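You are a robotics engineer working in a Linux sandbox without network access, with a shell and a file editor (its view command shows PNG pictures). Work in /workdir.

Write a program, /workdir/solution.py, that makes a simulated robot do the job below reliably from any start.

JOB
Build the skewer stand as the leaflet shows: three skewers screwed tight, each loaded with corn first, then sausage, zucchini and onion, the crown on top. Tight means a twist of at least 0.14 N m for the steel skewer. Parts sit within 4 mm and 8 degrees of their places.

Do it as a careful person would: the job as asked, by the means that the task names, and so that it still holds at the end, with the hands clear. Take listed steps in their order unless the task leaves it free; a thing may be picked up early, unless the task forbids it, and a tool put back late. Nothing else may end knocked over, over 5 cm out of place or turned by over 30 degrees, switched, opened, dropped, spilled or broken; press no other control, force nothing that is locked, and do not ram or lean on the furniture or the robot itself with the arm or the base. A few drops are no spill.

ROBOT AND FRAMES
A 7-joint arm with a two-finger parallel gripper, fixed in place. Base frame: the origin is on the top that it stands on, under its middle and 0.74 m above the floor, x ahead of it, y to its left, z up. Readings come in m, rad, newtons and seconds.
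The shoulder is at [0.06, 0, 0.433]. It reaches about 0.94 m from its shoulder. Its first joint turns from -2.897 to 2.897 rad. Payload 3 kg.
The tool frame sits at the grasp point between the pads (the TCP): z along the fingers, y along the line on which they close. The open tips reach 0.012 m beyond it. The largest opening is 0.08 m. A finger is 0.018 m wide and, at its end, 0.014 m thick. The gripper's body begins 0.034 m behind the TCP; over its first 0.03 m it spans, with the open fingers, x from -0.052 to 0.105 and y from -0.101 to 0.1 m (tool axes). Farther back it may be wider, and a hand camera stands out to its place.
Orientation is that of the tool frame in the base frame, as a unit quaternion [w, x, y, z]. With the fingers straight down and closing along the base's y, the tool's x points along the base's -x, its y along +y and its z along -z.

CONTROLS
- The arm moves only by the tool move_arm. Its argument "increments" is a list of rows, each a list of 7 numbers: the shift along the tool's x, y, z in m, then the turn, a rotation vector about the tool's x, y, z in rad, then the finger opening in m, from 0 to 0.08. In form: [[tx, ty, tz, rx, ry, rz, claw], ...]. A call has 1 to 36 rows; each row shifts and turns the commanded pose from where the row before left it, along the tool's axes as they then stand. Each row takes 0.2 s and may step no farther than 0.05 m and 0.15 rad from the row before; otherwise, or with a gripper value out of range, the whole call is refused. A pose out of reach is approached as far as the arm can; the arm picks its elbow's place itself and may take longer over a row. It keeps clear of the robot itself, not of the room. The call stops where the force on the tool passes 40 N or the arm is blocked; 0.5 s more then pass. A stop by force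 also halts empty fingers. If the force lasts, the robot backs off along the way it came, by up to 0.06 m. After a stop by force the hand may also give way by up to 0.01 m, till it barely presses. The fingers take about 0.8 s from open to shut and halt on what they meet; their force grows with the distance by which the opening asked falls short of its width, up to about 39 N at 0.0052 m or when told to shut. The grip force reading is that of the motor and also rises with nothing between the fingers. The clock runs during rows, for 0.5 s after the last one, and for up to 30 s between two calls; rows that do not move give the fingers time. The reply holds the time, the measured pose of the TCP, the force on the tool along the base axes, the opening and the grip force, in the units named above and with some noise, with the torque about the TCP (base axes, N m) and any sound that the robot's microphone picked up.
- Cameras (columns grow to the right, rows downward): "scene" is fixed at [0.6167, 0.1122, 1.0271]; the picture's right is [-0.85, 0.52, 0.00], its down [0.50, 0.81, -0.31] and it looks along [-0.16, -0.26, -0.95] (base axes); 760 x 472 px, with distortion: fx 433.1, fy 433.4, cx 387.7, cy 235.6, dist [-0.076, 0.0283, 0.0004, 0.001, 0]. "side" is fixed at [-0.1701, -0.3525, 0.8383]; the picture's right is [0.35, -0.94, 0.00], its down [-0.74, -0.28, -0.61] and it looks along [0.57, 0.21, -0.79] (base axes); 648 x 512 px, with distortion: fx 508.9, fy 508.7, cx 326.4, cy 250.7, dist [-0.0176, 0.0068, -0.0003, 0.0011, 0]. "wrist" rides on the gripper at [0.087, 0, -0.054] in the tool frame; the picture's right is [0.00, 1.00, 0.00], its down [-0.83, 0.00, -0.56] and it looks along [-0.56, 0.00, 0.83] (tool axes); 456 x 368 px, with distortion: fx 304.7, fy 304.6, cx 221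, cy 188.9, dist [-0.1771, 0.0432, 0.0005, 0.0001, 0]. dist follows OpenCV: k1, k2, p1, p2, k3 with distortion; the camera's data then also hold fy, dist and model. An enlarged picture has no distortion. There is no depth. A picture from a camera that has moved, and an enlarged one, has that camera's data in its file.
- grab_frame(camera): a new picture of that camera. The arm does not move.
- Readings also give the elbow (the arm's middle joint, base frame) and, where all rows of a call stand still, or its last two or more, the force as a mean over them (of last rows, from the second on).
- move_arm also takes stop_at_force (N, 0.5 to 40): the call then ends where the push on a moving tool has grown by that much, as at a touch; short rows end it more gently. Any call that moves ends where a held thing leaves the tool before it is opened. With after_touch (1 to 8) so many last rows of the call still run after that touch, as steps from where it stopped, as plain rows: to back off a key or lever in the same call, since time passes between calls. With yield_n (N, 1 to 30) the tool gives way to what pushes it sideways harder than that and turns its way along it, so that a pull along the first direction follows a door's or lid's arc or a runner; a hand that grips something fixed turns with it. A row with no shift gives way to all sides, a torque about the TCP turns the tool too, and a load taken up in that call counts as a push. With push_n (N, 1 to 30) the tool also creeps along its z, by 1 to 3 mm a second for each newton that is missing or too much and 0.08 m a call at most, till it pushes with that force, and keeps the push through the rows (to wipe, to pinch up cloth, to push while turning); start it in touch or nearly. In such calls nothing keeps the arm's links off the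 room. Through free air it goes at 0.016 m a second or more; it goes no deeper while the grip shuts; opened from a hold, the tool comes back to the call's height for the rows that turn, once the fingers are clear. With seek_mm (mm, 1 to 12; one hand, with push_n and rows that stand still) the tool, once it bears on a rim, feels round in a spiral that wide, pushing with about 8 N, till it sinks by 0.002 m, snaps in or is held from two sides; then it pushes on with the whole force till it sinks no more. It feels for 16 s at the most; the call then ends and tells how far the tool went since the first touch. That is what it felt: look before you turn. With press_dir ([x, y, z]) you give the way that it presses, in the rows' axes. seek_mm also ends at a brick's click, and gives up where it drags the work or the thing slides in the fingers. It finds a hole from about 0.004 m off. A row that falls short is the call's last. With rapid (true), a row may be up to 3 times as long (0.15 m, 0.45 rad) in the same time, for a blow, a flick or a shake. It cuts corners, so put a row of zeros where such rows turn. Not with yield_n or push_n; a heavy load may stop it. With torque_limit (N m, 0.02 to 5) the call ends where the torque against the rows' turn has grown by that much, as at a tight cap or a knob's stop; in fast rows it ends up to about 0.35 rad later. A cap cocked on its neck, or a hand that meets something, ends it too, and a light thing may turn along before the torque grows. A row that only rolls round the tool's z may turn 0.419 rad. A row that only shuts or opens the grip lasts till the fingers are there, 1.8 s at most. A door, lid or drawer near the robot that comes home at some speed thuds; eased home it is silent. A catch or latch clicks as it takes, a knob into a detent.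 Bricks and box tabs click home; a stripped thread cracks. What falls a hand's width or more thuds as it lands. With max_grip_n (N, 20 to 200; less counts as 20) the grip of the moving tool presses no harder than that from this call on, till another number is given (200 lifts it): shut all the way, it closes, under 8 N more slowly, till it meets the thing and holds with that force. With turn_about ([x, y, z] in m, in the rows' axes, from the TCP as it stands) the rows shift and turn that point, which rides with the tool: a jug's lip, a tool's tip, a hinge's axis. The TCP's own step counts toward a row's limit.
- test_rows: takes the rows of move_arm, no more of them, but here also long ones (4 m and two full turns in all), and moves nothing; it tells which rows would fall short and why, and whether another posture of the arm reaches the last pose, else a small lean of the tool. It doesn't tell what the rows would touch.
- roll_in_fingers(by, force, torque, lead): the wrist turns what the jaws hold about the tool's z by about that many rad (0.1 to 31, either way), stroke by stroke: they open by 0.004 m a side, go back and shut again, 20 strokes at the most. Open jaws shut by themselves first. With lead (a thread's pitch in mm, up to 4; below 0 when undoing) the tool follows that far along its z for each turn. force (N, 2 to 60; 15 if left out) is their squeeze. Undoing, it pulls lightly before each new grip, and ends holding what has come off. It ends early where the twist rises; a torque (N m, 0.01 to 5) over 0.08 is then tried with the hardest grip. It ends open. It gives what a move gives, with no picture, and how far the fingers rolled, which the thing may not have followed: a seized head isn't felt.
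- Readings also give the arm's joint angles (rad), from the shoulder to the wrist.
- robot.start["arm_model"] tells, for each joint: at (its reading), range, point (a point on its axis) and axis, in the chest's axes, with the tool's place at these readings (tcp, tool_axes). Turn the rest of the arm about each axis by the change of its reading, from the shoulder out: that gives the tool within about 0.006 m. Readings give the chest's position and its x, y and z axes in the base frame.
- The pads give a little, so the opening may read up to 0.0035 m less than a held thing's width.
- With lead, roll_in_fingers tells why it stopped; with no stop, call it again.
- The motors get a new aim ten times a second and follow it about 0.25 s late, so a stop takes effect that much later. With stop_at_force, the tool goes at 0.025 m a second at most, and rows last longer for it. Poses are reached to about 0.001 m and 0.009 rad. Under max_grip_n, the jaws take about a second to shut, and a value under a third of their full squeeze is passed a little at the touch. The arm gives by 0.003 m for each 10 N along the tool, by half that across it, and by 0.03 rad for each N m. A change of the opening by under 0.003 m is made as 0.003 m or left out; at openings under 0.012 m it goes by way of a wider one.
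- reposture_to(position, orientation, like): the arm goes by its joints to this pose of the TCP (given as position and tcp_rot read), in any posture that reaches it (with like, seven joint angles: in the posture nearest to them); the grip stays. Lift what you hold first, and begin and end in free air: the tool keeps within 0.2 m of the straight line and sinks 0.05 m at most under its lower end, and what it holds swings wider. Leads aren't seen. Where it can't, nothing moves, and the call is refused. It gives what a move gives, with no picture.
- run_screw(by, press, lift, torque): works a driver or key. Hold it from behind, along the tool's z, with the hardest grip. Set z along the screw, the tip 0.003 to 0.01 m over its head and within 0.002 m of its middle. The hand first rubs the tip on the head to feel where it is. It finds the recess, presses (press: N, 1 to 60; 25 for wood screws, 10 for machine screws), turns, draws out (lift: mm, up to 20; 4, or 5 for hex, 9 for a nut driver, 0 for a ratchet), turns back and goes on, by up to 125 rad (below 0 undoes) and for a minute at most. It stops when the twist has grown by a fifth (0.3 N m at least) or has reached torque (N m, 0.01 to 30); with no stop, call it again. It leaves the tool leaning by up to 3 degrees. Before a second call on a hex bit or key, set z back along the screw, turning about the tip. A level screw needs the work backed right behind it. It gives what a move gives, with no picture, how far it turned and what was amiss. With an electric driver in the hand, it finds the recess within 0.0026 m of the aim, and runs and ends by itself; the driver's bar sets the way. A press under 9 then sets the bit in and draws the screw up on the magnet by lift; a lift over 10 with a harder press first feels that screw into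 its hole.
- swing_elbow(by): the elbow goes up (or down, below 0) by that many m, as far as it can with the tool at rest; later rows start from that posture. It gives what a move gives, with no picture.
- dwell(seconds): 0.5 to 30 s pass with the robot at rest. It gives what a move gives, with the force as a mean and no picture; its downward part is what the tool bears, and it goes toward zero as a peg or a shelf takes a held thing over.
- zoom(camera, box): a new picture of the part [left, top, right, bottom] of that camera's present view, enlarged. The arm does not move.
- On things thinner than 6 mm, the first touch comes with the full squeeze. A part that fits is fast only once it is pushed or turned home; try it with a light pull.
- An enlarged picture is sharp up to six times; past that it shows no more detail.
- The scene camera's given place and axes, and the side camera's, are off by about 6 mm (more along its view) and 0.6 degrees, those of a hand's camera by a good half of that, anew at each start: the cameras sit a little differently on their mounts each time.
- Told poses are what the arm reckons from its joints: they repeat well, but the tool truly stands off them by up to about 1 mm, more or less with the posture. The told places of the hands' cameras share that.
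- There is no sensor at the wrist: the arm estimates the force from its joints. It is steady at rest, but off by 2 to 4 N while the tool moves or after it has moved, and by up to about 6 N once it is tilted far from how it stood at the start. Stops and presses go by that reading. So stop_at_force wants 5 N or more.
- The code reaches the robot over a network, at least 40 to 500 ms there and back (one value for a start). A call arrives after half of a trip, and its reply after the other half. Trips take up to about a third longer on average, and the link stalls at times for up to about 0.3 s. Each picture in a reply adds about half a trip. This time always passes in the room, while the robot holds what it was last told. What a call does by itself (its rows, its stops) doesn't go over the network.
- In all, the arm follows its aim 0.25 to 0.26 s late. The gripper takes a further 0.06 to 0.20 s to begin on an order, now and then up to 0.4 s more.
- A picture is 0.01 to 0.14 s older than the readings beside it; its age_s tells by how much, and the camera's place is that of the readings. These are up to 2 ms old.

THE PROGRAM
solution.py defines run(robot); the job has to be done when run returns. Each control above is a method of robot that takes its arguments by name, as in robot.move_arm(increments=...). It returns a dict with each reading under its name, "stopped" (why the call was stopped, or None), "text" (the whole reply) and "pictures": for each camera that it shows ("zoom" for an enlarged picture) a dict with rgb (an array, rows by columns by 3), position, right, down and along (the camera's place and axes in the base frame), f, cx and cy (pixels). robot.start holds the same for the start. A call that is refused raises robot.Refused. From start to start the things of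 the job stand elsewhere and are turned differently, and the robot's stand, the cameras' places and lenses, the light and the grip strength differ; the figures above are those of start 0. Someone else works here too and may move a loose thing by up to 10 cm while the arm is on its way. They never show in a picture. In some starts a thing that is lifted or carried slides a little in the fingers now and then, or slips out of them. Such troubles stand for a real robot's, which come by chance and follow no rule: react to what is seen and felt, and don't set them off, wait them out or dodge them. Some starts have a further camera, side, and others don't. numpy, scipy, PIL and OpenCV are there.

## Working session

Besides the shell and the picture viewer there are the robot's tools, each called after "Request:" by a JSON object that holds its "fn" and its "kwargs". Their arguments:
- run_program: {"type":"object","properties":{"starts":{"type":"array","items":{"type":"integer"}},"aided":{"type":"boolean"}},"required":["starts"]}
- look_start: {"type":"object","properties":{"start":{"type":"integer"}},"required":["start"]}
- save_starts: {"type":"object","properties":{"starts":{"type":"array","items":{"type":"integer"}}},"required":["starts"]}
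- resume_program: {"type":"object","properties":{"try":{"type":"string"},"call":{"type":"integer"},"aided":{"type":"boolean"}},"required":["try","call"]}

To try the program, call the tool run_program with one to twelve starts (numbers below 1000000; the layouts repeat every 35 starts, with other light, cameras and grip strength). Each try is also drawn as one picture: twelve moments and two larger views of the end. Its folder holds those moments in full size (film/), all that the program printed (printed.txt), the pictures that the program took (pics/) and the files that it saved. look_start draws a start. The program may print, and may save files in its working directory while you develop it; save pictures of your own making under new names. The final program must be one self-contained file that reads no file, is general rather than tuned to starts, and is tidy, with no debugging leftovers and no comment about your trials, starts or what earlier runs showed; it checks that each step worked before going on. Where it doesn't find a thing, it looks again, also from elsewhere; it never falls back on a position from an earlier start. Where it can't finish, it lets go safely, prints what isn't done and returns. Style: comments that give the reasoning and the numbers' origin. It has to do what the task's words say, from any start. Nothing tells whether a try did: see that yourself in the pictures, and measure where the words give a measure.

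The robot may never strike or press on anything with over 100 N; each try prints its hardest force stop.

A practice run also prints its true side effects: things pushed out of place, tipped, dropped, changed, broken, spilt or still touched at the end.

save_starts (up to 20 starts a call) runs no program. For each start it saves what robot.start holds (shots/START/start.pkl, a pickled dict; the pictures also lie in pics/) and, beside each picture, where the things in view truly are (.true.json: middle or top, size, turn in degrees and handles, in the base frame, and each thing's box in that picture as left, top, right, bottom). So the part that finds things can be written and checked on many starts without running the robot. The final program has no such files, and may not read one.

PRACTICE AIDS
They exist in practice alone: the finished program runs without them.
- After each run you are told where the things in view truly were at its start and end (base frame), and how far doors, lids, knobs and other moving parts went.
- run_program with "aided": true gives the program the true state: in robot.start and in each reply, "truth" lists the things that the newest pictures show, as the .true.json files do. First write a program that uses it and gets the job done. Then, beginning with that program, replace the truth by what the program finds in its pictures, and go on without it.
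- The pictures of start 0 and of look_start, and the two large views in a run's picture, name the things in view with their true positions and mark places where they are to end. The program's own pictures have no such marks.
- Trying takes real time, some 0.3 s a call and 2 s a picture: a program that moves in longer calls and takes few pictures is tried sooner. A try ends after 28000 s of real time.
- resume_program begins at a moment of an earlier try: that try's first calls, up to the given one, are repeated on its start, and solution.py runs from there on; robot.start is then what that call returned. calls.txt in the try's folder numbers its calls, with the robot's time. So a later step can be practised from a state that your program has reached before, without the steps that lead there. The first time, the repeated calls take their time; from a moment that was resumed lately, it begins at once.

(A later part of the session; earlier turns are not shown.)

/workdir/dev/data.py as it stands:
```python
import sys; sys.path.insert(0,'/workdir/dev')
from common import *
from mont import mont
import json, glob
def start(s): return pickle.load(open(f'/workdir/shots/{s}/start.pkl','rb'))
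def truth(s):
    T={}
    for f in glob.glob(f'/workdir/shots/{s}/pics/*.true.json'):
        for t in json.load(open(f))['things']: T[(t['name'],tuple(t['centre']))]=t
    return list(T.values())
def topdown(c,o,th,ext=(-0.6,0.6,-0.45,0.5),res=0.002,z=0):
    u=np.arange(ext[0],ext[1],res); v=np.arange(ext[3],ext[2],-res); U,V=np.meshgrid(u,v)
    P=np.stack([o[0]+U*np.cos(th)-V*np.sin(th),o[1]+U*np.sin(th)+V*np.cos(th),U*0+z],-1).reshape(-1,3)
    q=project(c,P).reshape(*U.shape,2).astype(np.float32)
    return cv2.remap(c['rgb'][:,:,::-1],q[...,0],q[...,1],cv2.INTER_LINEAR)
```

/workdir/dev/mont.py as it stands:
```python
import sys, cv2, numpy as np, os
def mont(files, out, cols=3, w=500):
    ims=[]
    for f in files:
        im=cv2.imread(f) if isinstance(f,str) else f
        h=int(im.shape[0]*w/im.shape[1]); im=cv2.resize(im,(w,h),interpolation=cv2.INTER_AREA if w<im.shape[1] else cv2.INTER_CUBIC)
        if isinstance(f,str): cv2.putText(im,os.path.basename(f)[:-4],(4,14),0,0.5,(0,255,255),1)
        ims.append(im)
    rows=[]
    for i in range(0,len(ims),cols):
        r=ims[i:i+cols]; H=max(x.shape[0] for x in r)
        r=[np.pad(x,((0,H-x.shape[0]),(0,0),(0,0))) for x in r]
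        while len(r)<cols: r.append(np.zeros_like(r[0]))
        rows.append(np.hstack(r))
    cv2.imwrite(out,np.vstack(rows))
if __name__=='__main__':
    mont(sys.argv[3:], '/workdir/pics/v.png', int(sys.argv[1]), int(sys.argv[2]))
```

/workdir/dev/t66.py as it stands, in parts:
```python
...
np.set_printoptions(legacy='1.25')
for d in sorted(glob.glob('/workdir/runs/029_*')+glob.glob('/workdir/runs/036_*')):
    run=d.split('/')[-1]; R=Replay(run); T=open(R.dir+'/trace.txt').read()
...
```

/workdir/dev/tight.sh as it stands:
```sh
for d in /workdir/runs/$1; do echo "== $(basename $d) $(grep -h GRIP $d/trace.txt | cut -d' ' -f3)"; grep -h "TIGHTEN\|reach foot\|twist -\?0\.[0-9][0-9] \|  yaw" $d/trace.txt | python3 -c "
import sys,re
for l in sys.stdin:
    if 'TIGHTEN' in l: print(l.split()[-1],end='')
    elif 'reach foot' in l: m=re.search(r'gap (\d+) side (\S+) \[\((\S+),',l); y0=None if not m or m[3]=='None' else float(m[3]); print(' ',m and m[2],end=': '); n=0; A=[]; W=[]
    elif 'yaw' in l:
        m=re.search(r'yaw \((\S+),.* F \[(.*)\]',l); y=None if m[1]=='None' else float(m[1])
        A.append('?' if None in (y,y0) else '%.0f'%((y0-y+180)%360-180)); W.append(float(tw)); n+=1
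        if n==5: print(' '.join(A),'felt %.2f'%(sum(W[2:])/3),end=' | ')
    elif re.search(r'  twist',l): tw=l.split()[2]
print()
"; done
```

```bash
cd /workdir && cat src/h_plan.py
```

```text
# ---------------------------------------------------------------------------- planning

SEATED, THREAD_START = 0.014, 0.017  # underside of a skewer that is screwed home, or only set on
TIPS = SEATED + SKEWER_LENGTH
NEEDED = {"skewer": 3, **{kind: 3 for kind in FOODS}, "crown": 1}
LEVELS = dict(zip(NEEDED, np.cumsum([SEATED, FOOT_HEIGHT, *(food.height for food in FOODS.values())])))
HOVER = 0.21  # with the TCP this high, the fingers pass 0.028 over the tips
NEAR = 0.045  # the last look is taken this far before a grip
ABOVE = 0.008  # a held part is lined up this far over what it goes on
RELEASE = 0.012  # the fingers open this much wider than a part to let it go
ENOUGH, LEAST = 0.012, 0.002  # a gap that covers all errors of the plan, and the least that is tried
REGRIP = 0.008  # what it costs, weighed as lost gap, to set a part down and take it anew
# Height of the TCP over a part's underside, and the width held there. The fingertips stay
# 0.004 over the table; a skewer's tip stays 0.015 short of the hand's body.
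GRIPS = {"skewer": (0.136, 2 * ROD_RADIUS), "crown": (0.025, 2 * KNOB_RADIUS),
         **{kind: (0.016, 2 * food.radius) for kind, food in FOODS.items()}}
YAWS = np.array([pose(turn=angle * UP) for angle in np.radians(np.arange(0, 360, 7.5))])
SURE = 0.6  # belief in a part: one close look at a real one gives about this, a false one far less
# A plan's path runs from its goal back up; its work is the turn or the pull that is made there.
Plan = namedtuple("Plan", "merit gap path opening work", defaults=[None])
Route = namedtuple("Route", "gap path")


class Part:
    """A part and its pose: in the base frame, or in tool axes while it is held."""

    def __init__(self, kind, frame, belief=1.0):
        self.kind, self.pose, self.belief = kind, frame, belief
        self.seen_from = np.inf  # the distance of the look that gave the pose
        self.misses = 0  # how often the hand has come for it in vain

    @property
    def spot(self):
        return self.pose[:3, 3]


def backed(tools, directions, distance):
    result = np.array(tools)
    result[..., :3, 3] += directions * distance
    return result


def ways_out(tools, aside=None):
    """Paths from these poses up to HOVER: along the fingers, straight up, outward, or aside."""
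    along, up = -tools[:, :3, 2], np.broadcast_to(UP, (len(tools), 3))
    outward = unit(UP + unit((tools[:, :3, 3] - SHOULDER) * [1, 1, 0]))
    ways = [(along, along), (along, up), (up, up), (along, outward)]
    if aside is not None:
        ways.append((unit(aside + 0.5 * up), unit(aside + 3 * up)))
    paths = []
    for first, then in ways:
        near = backed(tools, first, NEAR)
        top = backed(near, then, (HOVER - near[:, 2, 3:]).clip(0) / then[:, 2:])
        stops = [tools + (near - tools) * share for share in (0, 0.5, 1)]
        paths.append(np.stack(stops + [near + (top - near) * share for share in (0.25, 0.5, 0.75, 1)], 1))
    return np.concatenate(paths)


def descents(tools, drop):
    """Upright paths of this length that end in these poses."""
    return np.stack([backed(tools, UP, rise) for rise in np.linspace(0, drop, 2 + int(drop / 0.03))], 1)


def turn_between(tools, other):
    return Rotation.from_matrix(tools[:, :3, :3] @ other[:3, :3].T).magnitude()


def best_first(plans):
    return sorted((plan for plan in plans if plan.gap > LEAST), key=lambda plan: -plan.merit)


class Layout:
    """What is known to be where, and the ways for the hand between it."""

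    def __init__(self, room, pan=None):
        self.room, self.pan = room, pan
        self.loose = []
        self.order = (0, 1, 2)  # the studs in the order of work, in thirds of a turn from the handle's opposite
        self.stacks = [[], [], []]  # the kinds on each stud, from the bottom up; the crown counts to the last
        self.bumps = []  # tool poses at which the arm met something that no plan foresaw

    def stud(self, index, height=0.0):
        return self.pan @ pose(STUD_CIRCLE * level(np.pi + self.order[index] * TURN / 3) + height * UP)

    def home(self, kind, index):
        """Where a part belongs on the stand."""
        return self.pan @ pose(LEVELS[kind] * UP, np.pi * UP) if kind == "crown" else self.stud(index, LEVELS[kind])

    def built(self, without=None):
        """The parts on the stand, but for those on the stud of that number."""
        return [Part(kind, self.home(kind, index))
                for index, stack in enumerate(self.stacks) if index != without for kind in stack]

    def missing(self, kind):
        return NEEDED[kind] - sum(stack.count(kind) for stack in self.stacks)

    def likely(self):
        """The loose parts that are sure, and as many doubtful ones as are still missing."""
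        parts = []
        for kind in NEEDED:
            missing = self.missing(kind)
            known = sorted((part for part in self.loose if part.kind == kind), key=lambda part: -part.belief)
            parts += [part for rank, part in enumerate(known) if rank < missing or missing and part.belief >= SURE]
        return parts

    def points(self, without=None):
        """Points on everything but one loose part, or but what is on the stud of that number."""
        parts = self.likely()
        if isinstance(without, Part):  # whatever else is thought to be in its very place is a mistake
            parts = [part for part in parts if apart(part.spot, without.spot) > 0.02]
        parts += [] if self.pan is None else [Part("pan", self.pan), *self.built(without)]
        return np.vstack([np.zeros((0, 3))] + [place(part.pose, part_points(part.kind)) for part in parts])

    def gaps(self, paths, opening, held=None, without=None, joints=True):
        """The least gap along each path; -1 where the table or, if asked, the joints forbid it."""
        hand, count = hand_boxes(opening), paths.shape[1]
        free = least_over_corners(self.room.headroom, paths[:, 0], hand) > 0.0015
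        if joints:
            free &= Posture(paths.reshape(-1, 4, 4)).possible().reshape(-1, count).all(1)
        gaps, points = np.where(free, AMPLE, -1.0), self.points(without)
        boxes = hand + (part_boxes(held.kind, held.pose) if held else [])
        for tools in (paths[:, :1], paths[:, 1:]):  # most paths fail at their goal already
            live = gaps > 0
            if tools[live].size:
                least = self.room.clearance(tools[live].reshape(-1, 4, 4), boxes, points).reshape(live.sum(), -1).min(1)
                gaps[live] = np.minimum(gaps[live], least)
        return gaps

    def merits(self, paths, gaps):
        """How good paths are. A gap counts in full up to ENOUGH; all else is weighed as lost gap."""
        arm, ends = Posture(paths[:, 0]), paths[:, 0]
        merit = np.minimum(gaps, ENOUGH) + 0.1 * gaps
        merit -= 0.003 * ramp(abs(wrap(arm.twist - TWIST_MIDDLE)), TWIST_PLAY - 0.5, TWIST_PLAY)
        merit -= 0.006 * (ramp(arm.span, 0.69, arm.STRETCHED) + ramp(arm.span, 0.26, 0.22))
        # A folded arm, or a wrist that is nearly straight, makes the elbow swing far aside.
        merit -= 0.003 * ramp(arm.span, 0.34, 0.22) + 0.003 * ramp(arm.wrist_bend, 0.6, 0.0)
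        for bump in self.bumps:
            merit -= 0.01 * ramp(apart(ends[:, :3, 3], bump[:3, 3]), 0.1, 0.05) * ramp(turn_between(ends, bump), 0.8, 0)
        return merit

    def ranked(self, paths, opening, cost, like, **options):
        """The best plans for these paths. Between equals, little turning from like wins."""
        gaps = self.gaps(paths, opening, **options)
        merit = self.merits(paths, gaps) - cost - 0.0003 * turn_between(paths[:, 0], like)
        return [Plan(merit[k], gaps[k], paths[k], opening) for k in np.argsort(-merit)[:6]]

    def plan_take(self, part, like, puts=None):
        """Ways to grip a part, best first; puts gives the ways to put on a part that is held so.

        The hand leans only as far as it must: for reach, or to clear a wall or the robot.
        A slice at the very end of the reach is taken a little high and short of its middle.
        """
        height, width = GRIPS[part.kind]
        opening, found = min(width + 0.018, 0.08), []
        # On the skewers the fingers must stand between the crown's arms: the camera is over one, or opposite.
        turns, yaws = (YAWS[:9:8], THIRDS) if part.kind == "crown" else (YAWS[:1], YAWS)
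        for lean in (0, 0.15, 0.3, 0.45, 0.6, 0.75):
            if any(plan.merit > ENOUGH + 0.001 - 0.008 * lean for plan in found):
                break
            spots = [(0, 0)] + ([(0, 0.004), (0.004, 0.004)] if part.kind in FOODS else [])
            for turn, pitch, (short, high) in product(turns, {lean, -min(lean, 0.45)}, spots):
                rise = 0 if part.kind == "skewer" else max(high, 0.006 * np.sin(lean))
                grip = turn @ pose((short, 0, height + rise)) @ FINGERS_DOWN @ pose(turn=(0, pitch, 0))
                cost = 0.008 * lean + 0.5 * (short + high)
                if puts:
                    later = [plan.merit for plan in puts(Part(part.kind, inverse(grip)))]
                    cost += np.clip(ENOUGH - max(later, default=-1), 0, REGRIP)
                found += self.ranked(ways_out(part.pose @ yaws @ grip), opening, cost, like, without=part)
        return best_first(found)

    def best_pull(self, part, like):
        """The shift along the table that makes a slice easiest to grip; None if none makes it easier."""
        def ease(shift):
            moved, trial = Part(part.kind, shifted(part.pose, shift)), copy(self)
            trial.loose = [moved if other is part else other for other in self.loose]
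            plans = trial.plan_take(moved, like)
            return max([plan.merit for plan in plans], default=-1) - 0.03 * np.linalg.norm(shift)

        others, pulls = cKDTree(self.points(part)), []
        for length, angle in product((0.03, 0.06, 0.09), bearing(part.spot) + np.radians(np.arange(90, 271, 22.5))):
            rims = np.vstack([circle(FOODS[part.kind].radius, 0.005, 16, part.spot + share * length * level(angle))
                              for share in (0.4, 0.7, 1)])
            level_way = np.ptp(self.room.headroom(rims)) < 0.001
            if level_way and min(others.query(rims)[0].min(), self.room.distance(rims).min()) > 0.008:
                pulls.append(length * level(angle))
        eases = [ease(pull) for pull in pulls]
        return pulls[np.argmax(eases)] if max(eases, default=-1) > ease(np.zeros(3)) + 0.003 else None

    def plan_drag(self, part, pull, like):
        """Ways to pull a slice out of a nook with the corner of one fingertip in its hole, best first.

        The other finger leads, so the hand's wide body stays 0.04 farther out than for a grip.
        Rolled by 0.1 the corner dips by over 0.001, and the leading finger clears the board.
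        """
        found, yaws = [], np.concatenate([YAWS @ pose(turn=k * TURN / len(YAWS) / 3 * UP) for k in range(3)])
        for side, roll, pitch in product((-1, 1), (0.1, 0.2), (-0.3, -0.2, -0.14, 0.14, 0.2, 0.3)):
            hand = pose(turn=(0, pitch, 0)) @ pose((-np.copysign(0.009, pitch), side * 0.04, 0.012)) @ FINGERS_DOWN
            strokes = np.stack([
                shifted(part.pose, share * pull) @ yaws
                @ pose((top_of(part.kind) - 0.001) * UP, (-side * np.interp(share, (0, 1 / 3), (roll, 0.1)), 0, 0)) @ hand
                for share in np.linspace(0, 1, 7)], 1)
            strokes = strokes[side * strokes[:, -1, :3, 1] @ unit(pull) > 0.5]
            after = np.concatenate([strokes, descents(strokes[:, -1], 0.1)], 1)
            gaps = self.gaps(after.reshape(-1, 1, 4, 4), 0.08, without=part).reshape(len(after), -1).min(1)
            for k in [k for k in np.argsort(-gaps)[:12] if gaps[k] > LEAST]:
                cost = 0.008 * (roll + abs(abs(pitch) - 0.2)) + max(ENOUGH - gaps[k], 0)
                found += [plan._replace(work=inverse(strokes[k, 0]) @ strokes[k]) for plan in self.ranked(
                    ways_out(strokes[k, :1], unit(pull)), 0.08, cost, like, without=part)]
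        return best_first(found)

    def adapted(self, plan, planned, part):
        """A plan to take a part, moved to the part's newest pose; None if it is no longer good there."""
        middle = GRIPS[part.kind][0] * UP
        turn = rotation_vector(part.pose @ inverse(planned))
        if part.kind != "crown":
            turn = np.cross(planned[:3, 2], part.pose[:3, 2])
        change = pose(place(part.pose, middle), turn) @ pose(-place(planned, middle))
        path = change @ plan.path
        gap = self.gaps(path[None], plan.opening, without=part)[0]
        good = gap > max(LEAST, min(plan.gap, ENOUGH) - 0.004) and np.linalg.norm(turn) < 0.1
        return plan._replace(gap=gap, path=path) if good and apart(part.spot, planned[:3, 3]) < 0.02 else None

    def plan_put(self, held, goal, entry, like, **options):
        """Ways to lower a held part straight down to a goal, from just over the height entry."""
        tools = goal @ (THIRDS if held.kind == "crown" else YAWS) @ inverse(held.pose)
        paths = descents(tools, entry + ABOVE - goal[2, 3])
        # With the camera over the stand, the stacks would hide the pan's outline.
        inward = unit((self.pan - goal)[:3, 3] * [1, 1, 0]) * (held.kind != "crown")
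        cost = 0.002 * (tools[:, :3, 0] @ inward).clip(0)
        return best_first(self.ranked(paths, GRIPS[held.kind][1] + RELEASE, cost, like, **options))

    def plan_load(self, held, index, like):
        """Ways to thread a slice on a skewer, till the tip is 0.01 short of the hand's body.

        The crown is brought right down, unless the hand has to lean too far for that.
        """
        if held.kind == "crown":
            home = self.home("crown", index)
            return self.plan_put(held, home, TIPS, like) or self.plan_put(held, shifted(home, 0.015 * UP), TIPS, like)
        depth = 0.024 + inverse(held.pose)[2, 3]
        return self.plan_put(held, self.stud(index, TIPS - depth), TIPS, like, without=index)

    def plan_turn(self, index, grip, drop, opening, sweeps):
        """Ways to come down by drop to a grip (in a stud's axes) and turn clockwise about the stud.

        Of the sweeps given (as steps of YAWS), a longer one wins if there is room for it.
        """
        paths = descents(self.stud(index) @ YAWS[::-1] @ grip, drop)
        gaps = self.gaps(paths, opening, without=index)
        ease = self.merits(paths, gaps)
        found = []
        for sweep in sweeps:
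            least_gap, least_ease = (np.min([np.roll(values, -k) for k in range(sweep + 1)], 0)
                                     for values in (gaps, ease))
            first, angle = least_ease.argmax(), sweep * TURN / len(YAWS)
            found.append(Plan(least_ease[first] + 0.003 * np.log(angle), least_gap[first], paths[first], opening, angle))
        return found

    def plan_strokes(self, index, held=None):
        """Ways to spin a skewer down by its rod, best first: one that is held, or that is on its stud."""
        if held and tilt(held.pose) < np.pi - 0.65:
            return []  # the fingers would hide its foot from the camera
        height = GRIPS["skewer"][0]
        grips = [inverse(held.pose)] if held else [
            pose(height * UP) @ FINGERS_DOWN @ pose(turn=(0, pitch, 0)) for pitch in (0, 0.3, 0.45, 0.6)]
        drop = STUD_TOP + ABOVE - THREAD_START if held else HOVER - height - THREAD_START
        return best_first([one for grip in grips for one in self.plan_turn(
            index, pose(THREAD_START * UP) @ grip, drop, 0.02, range(8, 37, 4))])

    def plan_tighten(self, index):
        """Ways to grip a skewer's foot with the fingertips and turn it by up to 15 degrees, best first.

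        The hand leans by 37 degrees, so that the rod passes 0.007 in front of its body, and
        rolls by 6 degrees, so that it passes 0.003 beside the camera's stalk. Rolled to the
        one side, the pads wedge themselves on as they turn clockwise. To the other they ease
        off, so that side serves only where there is no room for the first.
        """
        found = []
        for side, cost in ((1, 0), (-1, 2 * ENOUGH)):
            rod = unit(np.array([0.75, 0.13 * side, -1]))
            turn = Rotation.align_vectors([UP, (1, 0, 0)], [rod, (1, 0, 0)], weights=[np.inf, 1])[0].as_matrix()
            grip = pose(0.025 * UP, turn) @ pose((0, 0, -0.0105))
            found += [plan._replace(merit=plan.merit - cost)
                      for plan in self.plan_turn(index, grip, HOVER - 0.025, 0.04, [2])]
        return best_first(found)

    def best_order(self):
        """The order of the studs in which the hand best reaches each foot between the skewers before."""
        def merit(order, index):
            trial = Layout(self.room, self.pan)
            trial.order, trial.stacks = order, [["skewer"]] * index
            return max((plan.merit for plan in trial.plan_tighten(index)), default=-1)

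        return max(permutations(range(3)), key=lambda order: min(merit(order, index) for index in range(3)))

    def route(self, start, goal, opening, held=None):
        """Poses from one place over the table to another: the lowest arc with room to spare."""
        hang = max(0.012, GRIPS[held.kind][0]) if held else 0.012
        ends = self.gaps(np.array([[start], [goal]]), opening, held, joints=False)
        best_gap, best = -np.inf, None
        for height, (inner, outer), (most_twist, most_lean) in product(
                (TIPS + hang + 0.025, 0.29, 0.35, 0.43), ((0, 1), (0.36, 0.6), (0.38, 0.42)),
                ((np.pi, np.pi), (TWIST_PLAY - 0.2, 0))):
            low = (-np.pi, inner, height, TWIST_MIDDLE - most_twist, -most_lean, -most_lean)
            high = (np.pi, outer, 1, TWIST_MIDDLE + most_twist, most_lean, most_lean)
            vias = [from_polar(polar(end).clip(low, high)) for end in (start, goal)]
            legs = arc(start, vias[0]), arc(*vias) + arc(vias[1], goal)
            # Wherever the hand is, it must get away: the first leg need only get no nearer to anything.
            first, rest = (self.gaps(np.array(leg)[:, None], opening, held, joints=leg is legs[1]).min() for leg in legs)
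            gap, path = min(rest, first + max(0, 2 * LEAST - ends[0])), legs[0] + legs[1]
            if gap > best_gap + 0.001:
                best_gap, best = gap, path
            if gap >= max(min(0.025, *(ends - 0.001)), 2 * LEAST):
                break
        return Route(best_gap, best)

    def vantage(self, point, used):
        """A pose from which the camera sees a place well, away from the eyes used before."""
        tools = np.array([
            hand_pose(SHOULDER * [1, 1, 0] + radius * level(bearing(point) + aside) + height * UP, twist, pitch)
            for aside, radius, height, twist, pitch in product(
                (-0.3, 0, 0.3), (0.33, 0.42, 0.51, 0.6), (0.24, 0.31), TURN / 4 * np.arange(-1, 3), (0, 0.3, 0.55))])
        # The camera's place and axis in the tool frame, from the robot's description.
        eyes, axes = tools[:, :3] @ (0.087, 0, -0.054, 1), tools[:, :3, :3] @ (-0.56, 0, 0.83)
        sight = unit(point - eyes)
        cost = np.linalg.norm(point - eyes, axis=1) + 0.8 * (1 - dot(sight, axes)[:, 0]) + 0.6 * (1 + sight[:, 2])
        cost += sum(0.2 * ramp(np.linalg.norm(eyes - eye, axis=1), 0.15, 0.0) for eye in used)
        gaps = self.gaps(tools[:, None], 0.08)
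        return next((tools[k] for k in np.argsort(cost) if gaps[k] > 0.025 and self.room.in_line(eyes[k], point)), None)

    def free_places(self, kind, near):
        """Level places with room for a part and the fingers, nearest first. Steel shows only on wood."""
        places = plan_grid(SHOULDER, 0.6, 0.03, 0.0).reshape(-1, 3)
        places = places[ramp(apart(places, SHOULDER), 0.36, 0.56) % 1 > 0]
        places = places[[self.room.on_table(one, 0.1) for one in places]]
        beyond = self.room.past_board(places)
        places[beyond < 0, 2] = BOARD_HEIGHT
        room = np.minimum(cKDTree(self.points()[:, :2]).query(places[:, :2])[0], self.room.distance(places) - 0.06)
        room = np.minimum(room, (abs(beyond) if kind in FOODS else beyond) + 0.01)
        room[apart(places, self.pan[:3, 3]) < PAN_RADIUS] = 0
        return places[np.argsort(0.05 * apart(places, near) - np.minimum(room, 0.08))]
```

```bash
cd /workdir && bash dev/tight.sh '046_*'; cat dev/lib.py
```

```text
== 046_start33 37.7
0  +1: ? ? ? ? ? felt 0.07 |   +1: ? ? ? ? ? felt 0.13 |   +1: ? ? ? ? ? felt 0.14 | 1  +1: 15 17 17 17 17 felt 0.31 | 2  +1: 10 20 20 20 20 felt 0.37 | 
== 046_start34 23.9
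0  +1: ? ? ? ? ? felt 0.16 | 1  +1: 9 15 18 21 21 felt 0.22 | 2  +1: 10 22 22 22 22 felt 0.22 | 
== 046_start35 24.8
0  +1: 12 15 21 21 21 felt 0.13 |   +1: 0 0 0 0 0 felt 0.08 |   +1: 0 0 -1 -1 -1 felt 0.12 | 1  +1: ? ? ? ? ? felt 0.19 | 2  +1: 12 12 12 12 12 felt 0.14 | 
== 046_start36 30.5
0  +1: 15 21 21 21 21 felt 0.14 | 1  +1: 14 20 20 20 20 felt 0.32 | 2  +1: ? ? ? ? ? felt 0.25 | 
== 046_start37 30.5
0  +1: 12 14 13 13 14 felt 0.21 | 1  +1: ? ? ? ? ? felt 0.21 | 2  +1: 10 21 21 22 22 felt 0.26 | 
== 046_start38 28.9
0  +1: ? ? ? ? ? felt 0.31 | 1  +1: 10 20 19 19 19 felt 0.17 | 2  +1: 14 21 21 21 21 felt 0.38 | 
== 046_start39 28.4
0  +1: ? ? ? ? ? felt 0.27 | 1  +1: 11 13 13 14 16 felt 0.13 |   +1: 1 2 3 3 3 felt 0.19 | 2  +1: 15 20 22 22 22 felt 0.19 | 
== 046_start42 32.6
0  +1: ? ? ? ? ? felt 0.24 | 1  +1: 12 22 22 22 22 felt 0.34 | 2  +1: 14 20 20 20 20 felt 0.31 | 
== 046_start43 45.1
0  +1: 14 15 15 15 15 felt 0.34 | 1  +1: ? ? ? ? ? felt 0.51 | 2  +1: 14 16 16 16 16 felt 0.22 | 
== 046_start45 20.3
0  +1: 6 7 7 9 9 felt 0.12 |   +1: 0 0 0 1 1 felt 0.12 |   +1: 0 0 0 0 1 felt 0.09 | 1  +1: ? ? ? ? ? felt 0.17 | 2  +1: 7 19 20 20 21 felt 0.12 |   +1: 0 0 0 0 -1 felt 0.15 | 
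== 046_start46 23.7
0  +1: 12 23 23 23 23 felt 0.12 |   +1: 0 0 0 0 0 felt 0.20 | 1  +1: ? ? ? ? ? felt 0.15 | 2  +1: 13 16 17 24 24 felt 0.06 |   +1: 0 0 -1 0 0 felt 0.19 | 
== 046_start50 28.3
0  +1: 15 15 16 15 15 felt 0.22 | 1  +1: 7 14 16 17 18 felt 0.07 |   +1: 4 4 4 4 4 felt 0.18 | 2  +1: ? ? ? ? ? felt 0.13 |   +1: ? ? ? ? ? felt 0.15 | 
import sys, glob, pickle, json
sys.path.insert(0,'/workdir/dev')
exec(''.join(open(f).read() for f in sorted(glob.glob('/workdir/src/[a-y]_*.py'))))
from mont import mont
from data import truth
np.set_printoptions(precision=4,suppress=True,linewidth=200)
def surveys(only=None):
    out={}
    for f in sorted(glob.glob('/workdir/runs/01[34]_start*/log.pkl')):
        s=int(f.split('start')[1].split('/')[0])
        if only and s not in only: continue
        log,st=pickle.load(open(f,'rb')); cam=Camera(st)
        out[s]=[View(c,cam,0.08) for l,c,t in log]
    return out
def bgr(v,s=1,gam=0.8):
    return cv2.resize((255*(v.rgb[:,:,::-1]/255.)**gam).astype(np.uint8),None,fx=s,fy=s,interpolation=cv2.INTER_CUBIC)
def dots(im,q,s=1,col=(0,0,255),r=0):
    for p in q: cv2.circle(im,tuple(np.round((p+0.5)*s-0.5).astype(int)),r,col,-1)
def show(L,cols,w): mont(L,'/workdir/pics/v.png',cols,w)
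KIND={'corn wheel':'corn','sausage slice':'sausage','zucchini slice':'zucchini','onion slice':'onion','steel skewer':'skewer','skewer crown':'crown','skewer pan':'pan'}
def true_pose(t,room=None):
    k=KIND[t['name']]; c=np.array(t['centre']); yaw=np.radians(t['yaw'])
    if k=='pan': return pose(c*[1,1,0],(yaw-np.pi/2)*UP)@pose((-0.0117,0,0))
    if k=='crown': return pose(c-0.017*UP,(yaw+np.pi/2)*UP)@pose((-0.0105,0,0))
    P=pose(c)
    if t['tilt']>3 and room is not None and k in FOODS:
        l=place(inverse(room.frames[1]),c); d=np.r_[l[:2]-BOARD[0,:2],BOARD[1,:2]-l[:2]]; i=d.argmin()
        out=room.corner[:3,:3]@[[-1,0,0],[0,-1,0],[1,0,0],[0,1,0]][i]
        P=pose(c,np.cross(UP,out)*np.radians(t['tilt']))
    return P@pose(-(FOODS[k].height if k in FOODS else SKEWER_LENGTH)/2*UP)
def true_layout(s):
    room=Room(*pickle.load(open('/workdir/dev/rooms.pkl','rb'))[s]); T=[t for t in truth(s) if t['name'] in KIND]
    lay=Layout(room,[true_pose(t) for t in T if t['name']=='skewer pan'][0])
    lay.loose=[Part(KIND[t['name']],true_pose(t,room)) for t in T if t['name']!='skewer pan']
    return lay
def load(run):
    d=glob.glob(f'/workdir/runs/{run}')[0]; log,st=pickle.load(open(d+'/log.pkl','rb')); cam=Camera(st)
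    files=[f for f in sorted(glob.glob(d+'/pics/*_wrist.png'),key=lambda f:int(f.split('/')[-1].split('_')[0])) if '/000_' not in f]
    assert len(files)>=len(log),(len(files),len(log))
    for e,f in zip(log,files):
        e['file']=f; e['view']=View(dict(e['pic'],rgb=cv2.imread(f)[:,:,::-1]),cam,e['opening'])
    return log,st,cam
def offsets(shape,frame,v,reach=0.002):
    """rows: body xyz, along xyz, outward offset (m), clear, for the points in view"""
    E=shape(place(inverse(frame),v.eye)); tagged=[]
    p=Probe(v,shape,frame,reach); o,c=p.peaks()
    return np.c_[E[p.use,:6],o,c]
def calibrated(run,s):
    log,st,cam=load(run); lay=true_layout(s); cam.wood=wood_colour([e['view'] for e in log[:7]])
    V=[e['view'] for e in log if e['tag'].startswith('pan')]
    f=fit(pan_shape,lay.pan,V,(0.003,0.003,0,0,0,0.03),0.012,seat_doubt=(0.003,0.003,0.007,0.006,0.006,0.006))
    f=fit(pan_shape,f.pose,V,(0.001,0.001,0,0,0,0.01),0.003,seat_doubt=(0.002,0.002,0.002,0.004,0.004,0.004))
    cam.doubt=0.002
    for e in log: e['view']=View(dict(e['pic'],rgb=cv2.imread(e['file'])[:,:,::-1]),cam,e['opening'])
    return log,cam,f.pose
def crop(v,P,size,pts=None,n=380,gam=0.7):
    q=v.pixels(P); h=size*v.focal[0]/np.linalg.norm(P-v.eye)/2; k=2*h/n
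    M=np.array([[k,0,q[0]-h],[0,k,q[1]-h]]); im=cv2.warpAffine(bgr(v,1,gam),M,(n,n),flags=cv2.INTER_CUBIC|cv2.WARP_INVERSE_MAP)
    if pts is not None:
        for p in (v.pixels(pts)-q+h)/k: cv2.circle(im,tuple(np.round(p).astype(int).clip(-999,999)),1,(0,0,255),-1)
    return im
def drawn(v,shape,frame,size,z=0.012,**k): return crop(v,place(frame,(0,0,z)),size,place(frame,shape(place(inverse(frame),v.eye))[:,:3]),**k)
def quick(s):
    """the calibrated views of run 016, from the stored calibration"""
    log,st,cam=load(f'016_start{s}'); cam.error,cam.wood,pan=pickle.load(open('/workdir/dev/cal.pkl','rb'))[s]; cam.doubt=0.002
    for e in log: e['view']=View(dict(e['pic'],rgb=cv2.imread(e['file'])[:,:,::-1]),cam,e['opening'])
    return log,cam,pan
class Replay:
    """views and states of a traced run"""
    def __init__(s,run):
        s.dir=glob.glob(f'/workdir/runs/{run}')[0]; d=pickle.load(open(s.dir+'/states.pkl','rb')); s.states,s.views=d[:2]; s.calls=d[2] if len(d)>2 else None
        s.files=[f for f in sorted(glob.glob(s.dir+'/pics/*_wrist.png'),key=lambda f:int(f.split('/')[-1].split('_')[0])) if '/000_' not in f]
    def state(s,n):
        ks=sorted(s.states); return s.states[max([k for k in ks if k<=n] or ks[:1])]
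    def builder(s,n):
        st=s.state(n); b=Builder.__new__(Builder); b.camera=Camera.__new__(Camera); b.camera.__dict__.update(error=st['error'],wood=st['wood'],seat=st['seat'],doubt=0.002)
        L=b.layout=Layout(Room(*st['room']),st['pan']); L.order=st.get('order',(0,1,2)); L.stacks=[list(x) for x in st['stacks']]; L.loose=[Part(*p) for p in st['loose']]
        b.held=st['held'] and Part(*st['held'][:2]); b.in_sight=st['held'] and st['held'][2]; return b
    def view(s,n,b=None):
        b=b or s.builder(n); k=min(range(len(s.views)),key=lambda k:abs(s.views[k][0]-n)); f=s.files[k]
        j=json.load(open(f[:-4]+'.json')); j['rgb']=cv2.imread(f)[:,:,::-1]
        if len(s.views[k])>2: j.update(s.views[k][2])
        j.setdefault('f',j.get('fx')); return View(j,b.camera,s.views[k][1])
def masked(v): im=bgr(v); im[v.open==0]=im[v.open==0]//2+np.uint8([60,0,0]); return im
def true_at(R,n,room):
    """true parts at call n of an aided run (the newest truth that lists them)"""
    T=next((c[10] for c in R.calls if c[0]>=n and c[10]),None)
    return [Part(KIND[t['name']],true_pose(t,room)) for t in T or [] if t['name'] in KIND and t['name']!='skewer pan']
def fk(s,q):
    """joint points and axes in the base frame"""
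    m=pickle.load(open(f'/workdir/shots/{s}/start.pkl','rb'))['arm_model']; T=pose((0,0,0.433)); pts=[];axs=[]
    for k in range(7):
        p,a=np.array(m['point'][k]),unit(np.array(m['axis'][k])); pts.append(place(T,p)); axs.append(T[:3,:3]@a)
        T=T@pose(p,a*(q[k]-m['at'][k]))@pose(-p)
    return np.array(pts),np.array(axs),T@pose(m['tcp'],np.transpose(m['tool_axes']))
def tool_of(c): w,x,y,z=c[4]; return pose(c[3],Rotation.from_quat([x,y,z,w]).as_matrix())
```

```bash
cd /workdir && sed -i "s#glob.glob('/workdir/runs/029_\*')+glob.glob('/workdir/runs/036_\*')#glob.glob('/workdir/runs/'+sys.argv[1])#" dev/t66.py && cd dev && python3 t66.py '046_*' | cut -c1-150; cd ..; sed -n 1,75p runs/046_start45/trace.txt | cut -c1-200
```

```text
046_start33 1 rod   -2 foot   15 last   15 felt 0.30 side +1 twist -42 in pan -165 F [5.0, 8.0, 9.0, 7.0] o [0.0272, 0.0272, 0.0272, 0.0272]
046_start33 2 rod  -19 foot    1 last    1 felt 0.28 side +1 twist 45 in pan 173 F [4.0, 8.0, 12.0, 10.0] o [0.0272, 0.0276, 0.0272, 0.0276]
046_start34 1 rod   -5 foot   16 last   16 felt 0.20 side +1 twist 86 in pan 173 F [3.0, 5.0, 4.0, 5.0] o [0.0276, 0.0279, 0.0279, 0.0281]
046_start34 2 rod  -21 foot    1 last    1 felt 0.22 side +1 twist -23 in pan 172 F [1.0, 1.0, 0.0, 1.0] o [0.0278, 0.0279, 0.0278, 0.0279]
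046_start35 0 rod   -7 foot   14 last   14 felt 0.14 side +1 twist 28 in pan 15 F [1.0, 3.0, 4.0, 8.0] o [0.0283, 0.0281, 0.0281, 0.0283]
046_start35 2 rod   -5 foot    7 last    7 felt 0.11 side +1 twist 58 in pan 173 F [6.0, 9.0, 13.0, 16.0] o [0.0277, 0.0277, 0.0277, 0.0277]
046_start36 0 rod  -21 foot    0 last   -1 felt 0.12 side +1 twist 56 in pan 15 F [4.0, 3.0, 3.0, 5.0] o [0.0277, 0.0277, 0.0273, 0.0277]
046_start36 1 rod  -21 foot   -1 last   -1 felt 0.27 side +1 twist -28 in pan 172 F [5.0, 8.0, 6.0, 5.0] o [0.0277, 0.0277, 0.0277, 0.0277]
046_start37 0 rod   -4 foot    9 last   10 felt 0.19 side +1 twist 22 in pan 15 F [5.0, 6.0, 5.0, 1.0] o [0.0276, 0.0274, 0.0274, 0.0271]
046_start37 2 rod  -21 foot    1 last    1 felt 0.17 side +1 twist 52 in pan 173 F [1.0, 5.0, 5.0, 3.0] o [0.0276, 0.0276, 0.0276, 0.0278]
046_start38 1 rod  -20 foot   -1 last    0 felt 0.20 side +1 twist -41 in pan 172 F [4.0, 6.0, 6.0, 4.0] o [0.0275, 0.0277, 0.0277, 0.0277]
046_start38 2 rod  -21 foot    0 last    0 felt 0.35 side +1 twist 68 in pan 173 F [3.0, 4.0, 1.0, 1.0] o [0.0277, 0.0275, 0.0277, 0.0275]
046_start39 1 rod  -20 foot   -6 last   -1 felt 0.21 side +1 twist 68 in pan -60 F [2.0, 2.0, 3.0, 6.0] o [0.0276, 0.0276, 0.0274, 0.0276]
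046_start39 2 rod  -22 foot    0 last    0 felt 0.22 side +1 twist 49 in pan 172 F [8.0, 11.0, 14.0, 14.0] o [0.0277, 0.0276, 0.0276, 0.0274]
046_start42 1 rod  -22 foot    0 last    0 felt 0.35 side +1 twist -50 in pan 164 F [4.0, 6.0, 7.0, 5.0] o [0.0276, 0.0278, 0.0276, 0.0278]
046_start42 2 rod  -20 foot    0 last    0 felt 0.23 side +1 twist 67 in pan 172 F [2.0, 3.0, 3.0, 1.0] o [0.0278, 0.0276, 0.0278, 0.0278]
046_start43 0 rod  -15 foot    0 last    0 felt 0.31 side +1 twist 18 in pan 16 F [1.0, 4.0, 2.0, 4.0] o [0.0277, 0.0274, 0.0274, 0.0274]
046_start43 2 rod  -16 foot    0 last    0 felt 0.25 side +1 twist 48 in pan 172 F [6.0, 8.0, 10.0, 15.0] o [0.0274, 0.0274, 0.0274, 0.0274]
046_start45 0 rod  -24 foot  -15 last  -14 felt 0.08 side +1 twist 31 in pan 15 F [3.0, 3.0, 4.0, 4.0] o [0.0274, 0.0274, 0.0274, 0.0277]
046_start45 2 rod  -24 foot   -4 last   -4 felt 0.18 side +1 twist 60 in pan 173 F [4.0, 6.0, 10.0, 13.0] o [0.0277, 0.0277, 0.0277, 0.0277]
046_start46 0 rod  -23 foot    0 last    0 felt 0.13 side +1 twist 32 in pan 15 F [5.0, 4.0, 5.0, 6.0] o [0.0277, 0.0277, 0.0277, 0.0279]
046_start46 2 rod  -24 foot    0 last    0 felt 0.11 side +1 twist 63 in pan 172 F [5.0, 2.0, 6.0, 5.0] o [0.0279, 0.0279, 0.0279, 0.0279]
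046_start50 0 rod  -21 foot   -6 last   -5 felt 0.21 side +1 twist 51 in pan 16 F [4.0, 3.0, 4.0, 4.0] o [0.0276, 0.0273, 0.0276, 0.0276]
046_start50 1 rod   -7 foot   10 last   16 felt 0.16 side +1 twist -32 in pan 173 F [3.0, 5.0, 3.0, 2.0] o [0.0273, 0.0276, 0.0276, 0.028]
56/93 surveyed; seat [ 2.2  2.2 -2. ] pan [ 0.3444 -0.2884] true-est [-0.2 -0.3  0. ] tilt 0 {'skewer': [1.0, 1.0, 0.7], 'corn': [1.0, 1.0, 1.0], 'sausage': [1.0, 1.0, 1.0], 'zucchini': [1.0, 1.0, 1.0
56/93 SCREW_ON 0
58/98   elbow -0.45 -> -0.18 q3 -0.46 [ 0.1  0.1 -0.3]
58/98   reposture from [-0.34 -0.39 -0.46  2.64 -0.21  0.87  0.66]
65/108   locate 2 skewer True [ 0.134 -0.355  0.   ] tilt 0 true-est [ 0.4 -0.8  0. ] tilt 0
65/108   plan gap 30 lean 0.15 r 0.36 twist 3 q3 -0.03
67/112 GRIP 20.3
72/120   held o 0.0057 ref-est [-0.7  0.5 -0.1] now-ref [ 0.3 -0.1  0. ] 0.0 deg s0.90 true-est [-0.5  0.6  0.6] tilt 0
74/126   ! stopped in row 17: touch z 0.1525 F [-1.0, 1.3, 1.1]
74/126   sink off [ 0.1 -0.2] -> [-0.9 -0.5] z 0.0167
89/208   skewer [(0.092, -8.0, 0)]
89/208 TIGHTEN 0
97/219   follow_pan [-0.1  0.6] -0.40 deg true-est [-0.5 -0.8  0. ] tilt 0
101/234   reach foot gap 17 side +1 [(171.0, ([0.344, -0.277], -179.0))]
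105/240   twist 0.12 0.0277
106/240     yaw (165.0, ([0.344, -0.277], -179.0)) F [3. 1. 0.]
110/247   twist 0.02 0.0277
111/247     yaw (164.0, ([0.344, -0.277], -179.0)) F [3. 1. 0.]
115/254   twist 0.15 0.0277
116/254     yaw (164.0, ([0.344, -0.277], -179.0)) F [1. 4. 3.]
120/260   twist 0.05 0.0277
121/260     yaw (162.0, ([0.344, -0.277], -179.0)) F [0. 4. 1.]
125/267   twist 0.17 0.0277
126/267     yaw (162.0, ([0.344, -0.277], -179.0)) F [0. 1. 5.]
135/281   follow_pan [ 0. -0.] -0.10 deg true-est [-0.5 -0.8  0. ] tilt 0
143/291   follow_pan [-0.1  0. ] -0.06 deg true-est [-0.4 -0.8  0. ] tilt 0
147/303   reach foot gap 17 side +1 [(162.0, ([0.344, -0.277], -179.0))]
151/310   twist 0.06 0.0281
152/310     yaw (162.0, ([0.344, -0.277], -179.0)) F [-1. -4.  0.]
156/317   twist 0.12 0.0277
157/317     yaw (162.0, ([0.344, -0.276], -179.0)) F [-1. -6.  2.]
161/323   twist 0.18 0.0281
162/323     yaw (162.0, ([0.344, -0.276], -179.0)) F [-2. -1.  2.]
166/330   twist 0.16 0.0277
167/330     yaw (161.0, ([0.344, -0.276], -179.0)) F [1. 4. 1.]
171/337   twist 0.03 0.0277
172/337     yaw (161.0, ([0.344, -0.276], -179.0)) F [0. 5. 2.]
181/351   follow_pan [0.  0.7] -0.19 deg true-est [-0.5 -0.5  0. ] tilt 0
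189/362   follow_pan [-0.1 -0.4] 0.02 deg true-est [-0.4 -0.1  0. ] tilt 0
193/377   reach foot gap 17 side +1 [(161.0, ([0.344, -0.276], -179.0))]
197/383   twist 0.04 0.0277
198/383     yaw (161.0, ([0.344, -0.276], -179.0)) F [0. 4. 4.]
202/391   twist 0.07 0.0281
203/391     yaw (161.0, ([0.344, -0.276], -179.0)) F [-1.  6.  1.]
207/397   twist 0.03 0.0277
208/397     yaw (161.0, ([0.344, -0.276], -179.0)) F [2. 8. 2.]
212/404   twist 0.07 0.0277
213/404     yaw (161.0, ([0.344, -0.276], -179.0)) F [ 2. 11.  4.]
217/411   twist 0.17 0.0277
218/411     yaw (160.0, ([0.344, -0.276], -179.0)) F [ 3. 15.  4.]
227/426   follow_pan [0.  0.2] -0.04 deg true-est [-0.4 -0.4  0. ] tilt 0
>> Skewer 1 was turned till the pads slipped, but felt like 0.09 N m only.
227/426   skewer [(0.092, -19.0, 0)]
227/426 SCREW_ON 1
232/434   locate 2 skewer True [-0.003 -0.325  0.   ] tilt 0 true-est [205.2 -75.2   0. ] tilt 0
232/434   plan gap 30 lean 0.30 r 0.33 twist 154 q3 -0.40
239/445   held o 0.0057 ref-est [ 0.1  0.3 -0. ] now-ref [-0.4  0.2  0.1] 0.0 deg s0.96 true-est [-38.5  60.6 -17.6] tilt 0
239/445   pan moved [ 0.1 -0.6] -0.00 deg
244/453   ! stopped in row 13: touch z 0.153 F [-1.7, 1.0, -0.9]
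244/453   sink off [-0.4  0.8] -> [-0.6  0.3] z 0.0172
258/544   skewer []
258/544 TIGHTEN 1
266/555   follow_pan [0.1 0.5] 0.22 deg true-est [-0.6 -0.3  0. ] tilt 0
271/570   reach foot gap 16 side +1 [(None, ([0.344, -0.276], -179.0))]
275/577   twist 0.22 0.0281
277/577     yaw (None, ([0.344, -0.276], -179.0)) F [-2. -4. -0.]
281/584   twist 0.15 0.0274
283/584     yaw (None, ([0.344, -0.276], -179.0)) F [-2. -2.  3.]
287/591   twist 0.24 0.0281
289/591     yaw (None, ([0.344, -0.276], -179.0)) F [-0. -1.  1.]
293/598   twist 0.17 0.0281
295/598     yaw (None, ([0.344, -0.276], -179.0)) F [-2.  0. -1.]
299/605   twist 0.10 0.0277
301/605     yaw (None, ([0.344, -0.276], -179.0)) F [ 3. -0.  0.]
310/619   follow_pan [0.2 0.1] -0.09 deg true-est [-0.8 -0.4  0. ] tilt 0
```

```bash
cd /workdir && cat src/j_hand.py; cat runs/046_start45/printed.txt; ls runs/046_start45
```

```text
# ---------------------------------------------------------------------------- handling parts

# Where a part catches on a rim, it is tried again this far aside (tool axes), on two rings
# round the aim. The camera is least sure along x, so that comes first.
PECKS = [np.zeros(3), *circle(0.0011, 0, 6)[[0, 3, 1, 4, 2, 5]], *circle(0.0022, 0, 10)[[0, 5, 1, 6, 9, 4, 2, 7, 8, 3]]]


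def squared(frame, height):
    """A part's pose in tool axes once the flat pads have closed on it at this height."""
    axis = unit(frame[:3, 2] * [1, 0, 1])
    turn = pose(turn=np.cross(frame[:3, 2], axis)) @ frame
    return pose(place(frame, height * UP) * [1, 0, 1] - height * axis, turn[:3, :3])


class Handler(Scout):
    """Takes parts, watches them in the fingers, and lets them go."""

    def __init__(self, robot):
        super().__init__(robot)
        self.in_sight = None  # the held part's pose as the camera measured it last

    def first_in_reach(self, plans, what):
        for plan in plans[:4]:
            route = self.layout.route(self.arm.tool, plan.path[-1], self.arm.reading["opening"], self.held)
            if route.gap > LEAST and self.arm.reaches(route.path + list(plan.path[::-1])):
                return plan
        raise Setback(f"there is no way to {what}")

    def in_vain(self, part, plan, why):
        """Note a failed try, so that the next goes for another part or comes from another side."""
        part.misses += 1
        self.layout.bumps.append(plan.path[0])
        return Setback(f"the {part.kind} {why}")

    def close_in(self, part, planner):
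        """Bring the open fingers to just before a part, looking on the way. Returns the plan."""
        for _ in range(3):
            plan = self.first_in_reach(planner(), f"reach the {part.kind}")
            planned = part.pose
            self.arm.opening = 0.08
            self.travel(plan.path[-1])
            views = [self.look()]
            self.notice(views[0])
            self.watch_pan(views[0])
            if part not in self.layout.loose or part.belief < SURE:
                raise self.in_vain(part, plan, "is not where it was")
            self.locate(part, views)
            plan = self.layout.adapted(plan, planned, part)
            if plan is None:
                continue
            planned, self.way_out, self.arm.opening = part.pose, plan.path, plan.opening
            self.move(plan.path[:1:-1], rest=2)
            views.append(self.look())
            if not self.locate(part, views):
                raise self.in_vain(part, plan, "does not look as it should")
            plan = self.layout.adapted(plan, planned, part)
            if plan is not None:
                self.way_out = plan.path
                return plan
            self.withdraw()
        raise Setback(f"the {part.kind} cannot be approached")

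    def make_room(self, part):
        """Pull a slice to a better place, if it lies where the hand would hardly get round it."""
        if any(plan.gap > ENOUGH / 2 for plan in self.layout.plan_take(part, self.arm.tool)):
            return
        pull = self.layout.best_pull(part, self.arm.tool)
        if pull is None or not self.layout.plan_drag(part, pull, self.arm.tool):
            return
        plan = self.close_in(part, lambda: self.layout.plan_drag(part, pull, self.arm.tool))
        self.move([shifted(plan.path[0], 0.005 * UP)])
        self.arm.sink(0.009, gently=0.009)
        self.move(self.arm.tool @ plan.work[1:], push_n=TOUCH)
        part.pose, part.seen_from = shifted(part.pose, pull), np.inf
        self.way_out = descents(self.arm.tool[None], 0.1)[0]
        self.withdraw()

    def take(self, part, puts):
        if part.kind in FOODS:
            self.make_room(part)
        plan = self.close_in(part, lambda: self.layout.plan_take(part, self.arm.tool, puts))
        height, width = GRIPS[part.kind]
        self.move(plan.path[1::-1], stop_at_force=TOUCH)
        self.arm.grip(0.0, max_grip_n=20 if part.kind in FOODS else 200)  # food gets the gentlest grip
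        self.held = Part(part.kind, squared(inverse(self.arm.tool) @ part.pose, height))
        self.in_sight = self.measure_held(self.look(), self.held.pose, 0.002).pose
        if not self.gripping():
            self.let_go()
            raise self.in_vain(part, plan, "is not between the fingers")
        self.layout.loose.remove(part)
        self.withdraw()

    def gripping(self):
        """Whether the opening fits the held part; the pads give by up to 0.0035."""
        return -0.004 < self.arm.reading["opening"] - GRIPS[self.held.kind][1] < 0.003

    def measure_held(self, view, guess, reach):
        doubt = np.array([0.5, 0.5, 0.5, 12, 12, 12 * (self.held.kind == "crown")]) * reach
        if self.held.kind == "skewer":
            doubt[2:5] = 0
        found = fit(SHAPES[self.held.kind], view.tool @ guess, [view], doubt, reach)
        return found._replace(pose=inverse(view.tool) @ found.pose)

    def check_grip(self, view):
        """Compare the held part with how it looked when it was gripped, and follow it if it has slid."""
        if not self.gripping():
            raise Setback(f"the {self.held.kind} has slipped")
        now = likelier(*(self.measure_held(view, self.in_sight, reach) for reach in (0.002, 0.008)))
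        outline = circle(0.015, top_of(self.held.kind), 8)
        before, after = (view.pixels(place(view.tool @ frame, outline)) for frame in (self.in_sight, now.pose))
        slide = np.linalg.norm(after - before, axis=1).mean() * np.linalg.norm(place(view.tool, now.pose[:3, 3]) - view.eye) / view.focal[0]
        if now.support < 0.3 or slide > 0.002:
            raise Setback(f"the {self.held.kind} has slid in the fingers")
        if slide > 0.0007:
            self.held.pose = squared(now.pose @ inverse(self.in_sight) @ self.held.pose, GRIPS[self.held.kind][0])
            self.in_sight = now.pose

    def let_go(self):
        self.arm.grip(min(GRIPS[self.held.kind][1] + RELEASE, 0.08))
        self.held = None

    def set_down(self):
        """Stand the held part on a free, level place, to take it anew."""
        held = self.held
        for spot_ in self.layout.free_places(held.kind, self.arm.tool[:3, 3])[:12]:
            yaws = YAWS[:16:4] if held.kind == "crown" else YAWS[:1]
            plans = [plan for yaw in yaws for plan in self.layout.plan_put(held, pose(spot_) @ yaw, HOVER - GRIPS[held.kind][0], self.arm.tool)]
            plans = [plan for plan in plans if plan.gap > ENOUGH]
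            if plans:
                break
        plan = self.first_in_reach(plans, f"set the {held.kind} down")
        self.travel(plan.path[-1])
        self.way_out = plan.path
        self.move([shifted(plan.path[0], 0.02 * UP)])
        self.arm.sink(0.028, gently=0.028)
        part = Part(held.kind, self.layout.room.flat(self.arm.tool @ held.pose))
        self.let_go()
        self.layout.loose.append(part)
        self.withdraw()

    def lower_onto(self, plan, deep_enough):
        """Line the held part up by eye and lower it along a plan, till its underside is deep enough."""
        on_pan = inverse(self.layout.pan) @ plan.path[0] @ self.held.pose
        drop = plan.path[-1, 2, 3] - plan.path[0, 2, 3]
        self.travel(plan.path[-1])
        self.way_out = descents(plan.path[:1], max(drop, HOVER - plan.path[0, 2, 3]))[0]
        for aside in PECKS:
            view = self.look()
            self.check_grip(view)
            self.locate_pan(view)
            goal = self.layout.pan @ on_pan @ inverse(self.held.pose)
            goal = shifted(goal, goal[:3, :3] @ aside * [1, 1, 0])
            self.arm.steer(self.held.pose[:3, 3], place(goal, self.held.pose[:3, 3]), 4)
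            self.arm.sink(self.arm.tool[2, 3] - goal[2, 3], gently=2.5 * ABOVE)
            if self.gripping() and (self.arm.tool @ self.held.pose)[2, 3] < deep_enough:
                return
            self.move([shifted(goal, (drop + 0.003) * UP), shifted(goal, drop * UP)], rest=1)
        raise Setback(f"the {self.held.kind} does not go on")

    def get_free(self):
        """Open the fingers unless they hold a loose part, and get the hand up."""
        if self.held and not self.gripping():
            self.let_go()
        elif not self.held and self.arm.reading["grip_force"] > 5:
            self.arm.grip(min(self.arm.reading["opening"] + RELEASE, 0.08))
        self.withdraw()

    def recover(self):
        """After a setback: get the hand up and empty, and find out where things are now."""
        held, below = self.held, self.arm.tool[:3, 3] * [1, 1, 0]
        self.get_free()
        if held and not self.held:
            self.arm.opening = 0.08
            self.search({held.kind: len(self.sure_of(held.kind)) + 1}, [below])
        if self.surveyed:
            self.follow_pan()
        if self.held:
            self.set_down()
Skewer 1 was turned till the pads slipped, but felt like 0.09 N m only.
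The stand is built.
calls.txt
film
film.png
pics
printed.txt
solution.py
states.pkl
trace.txt
```

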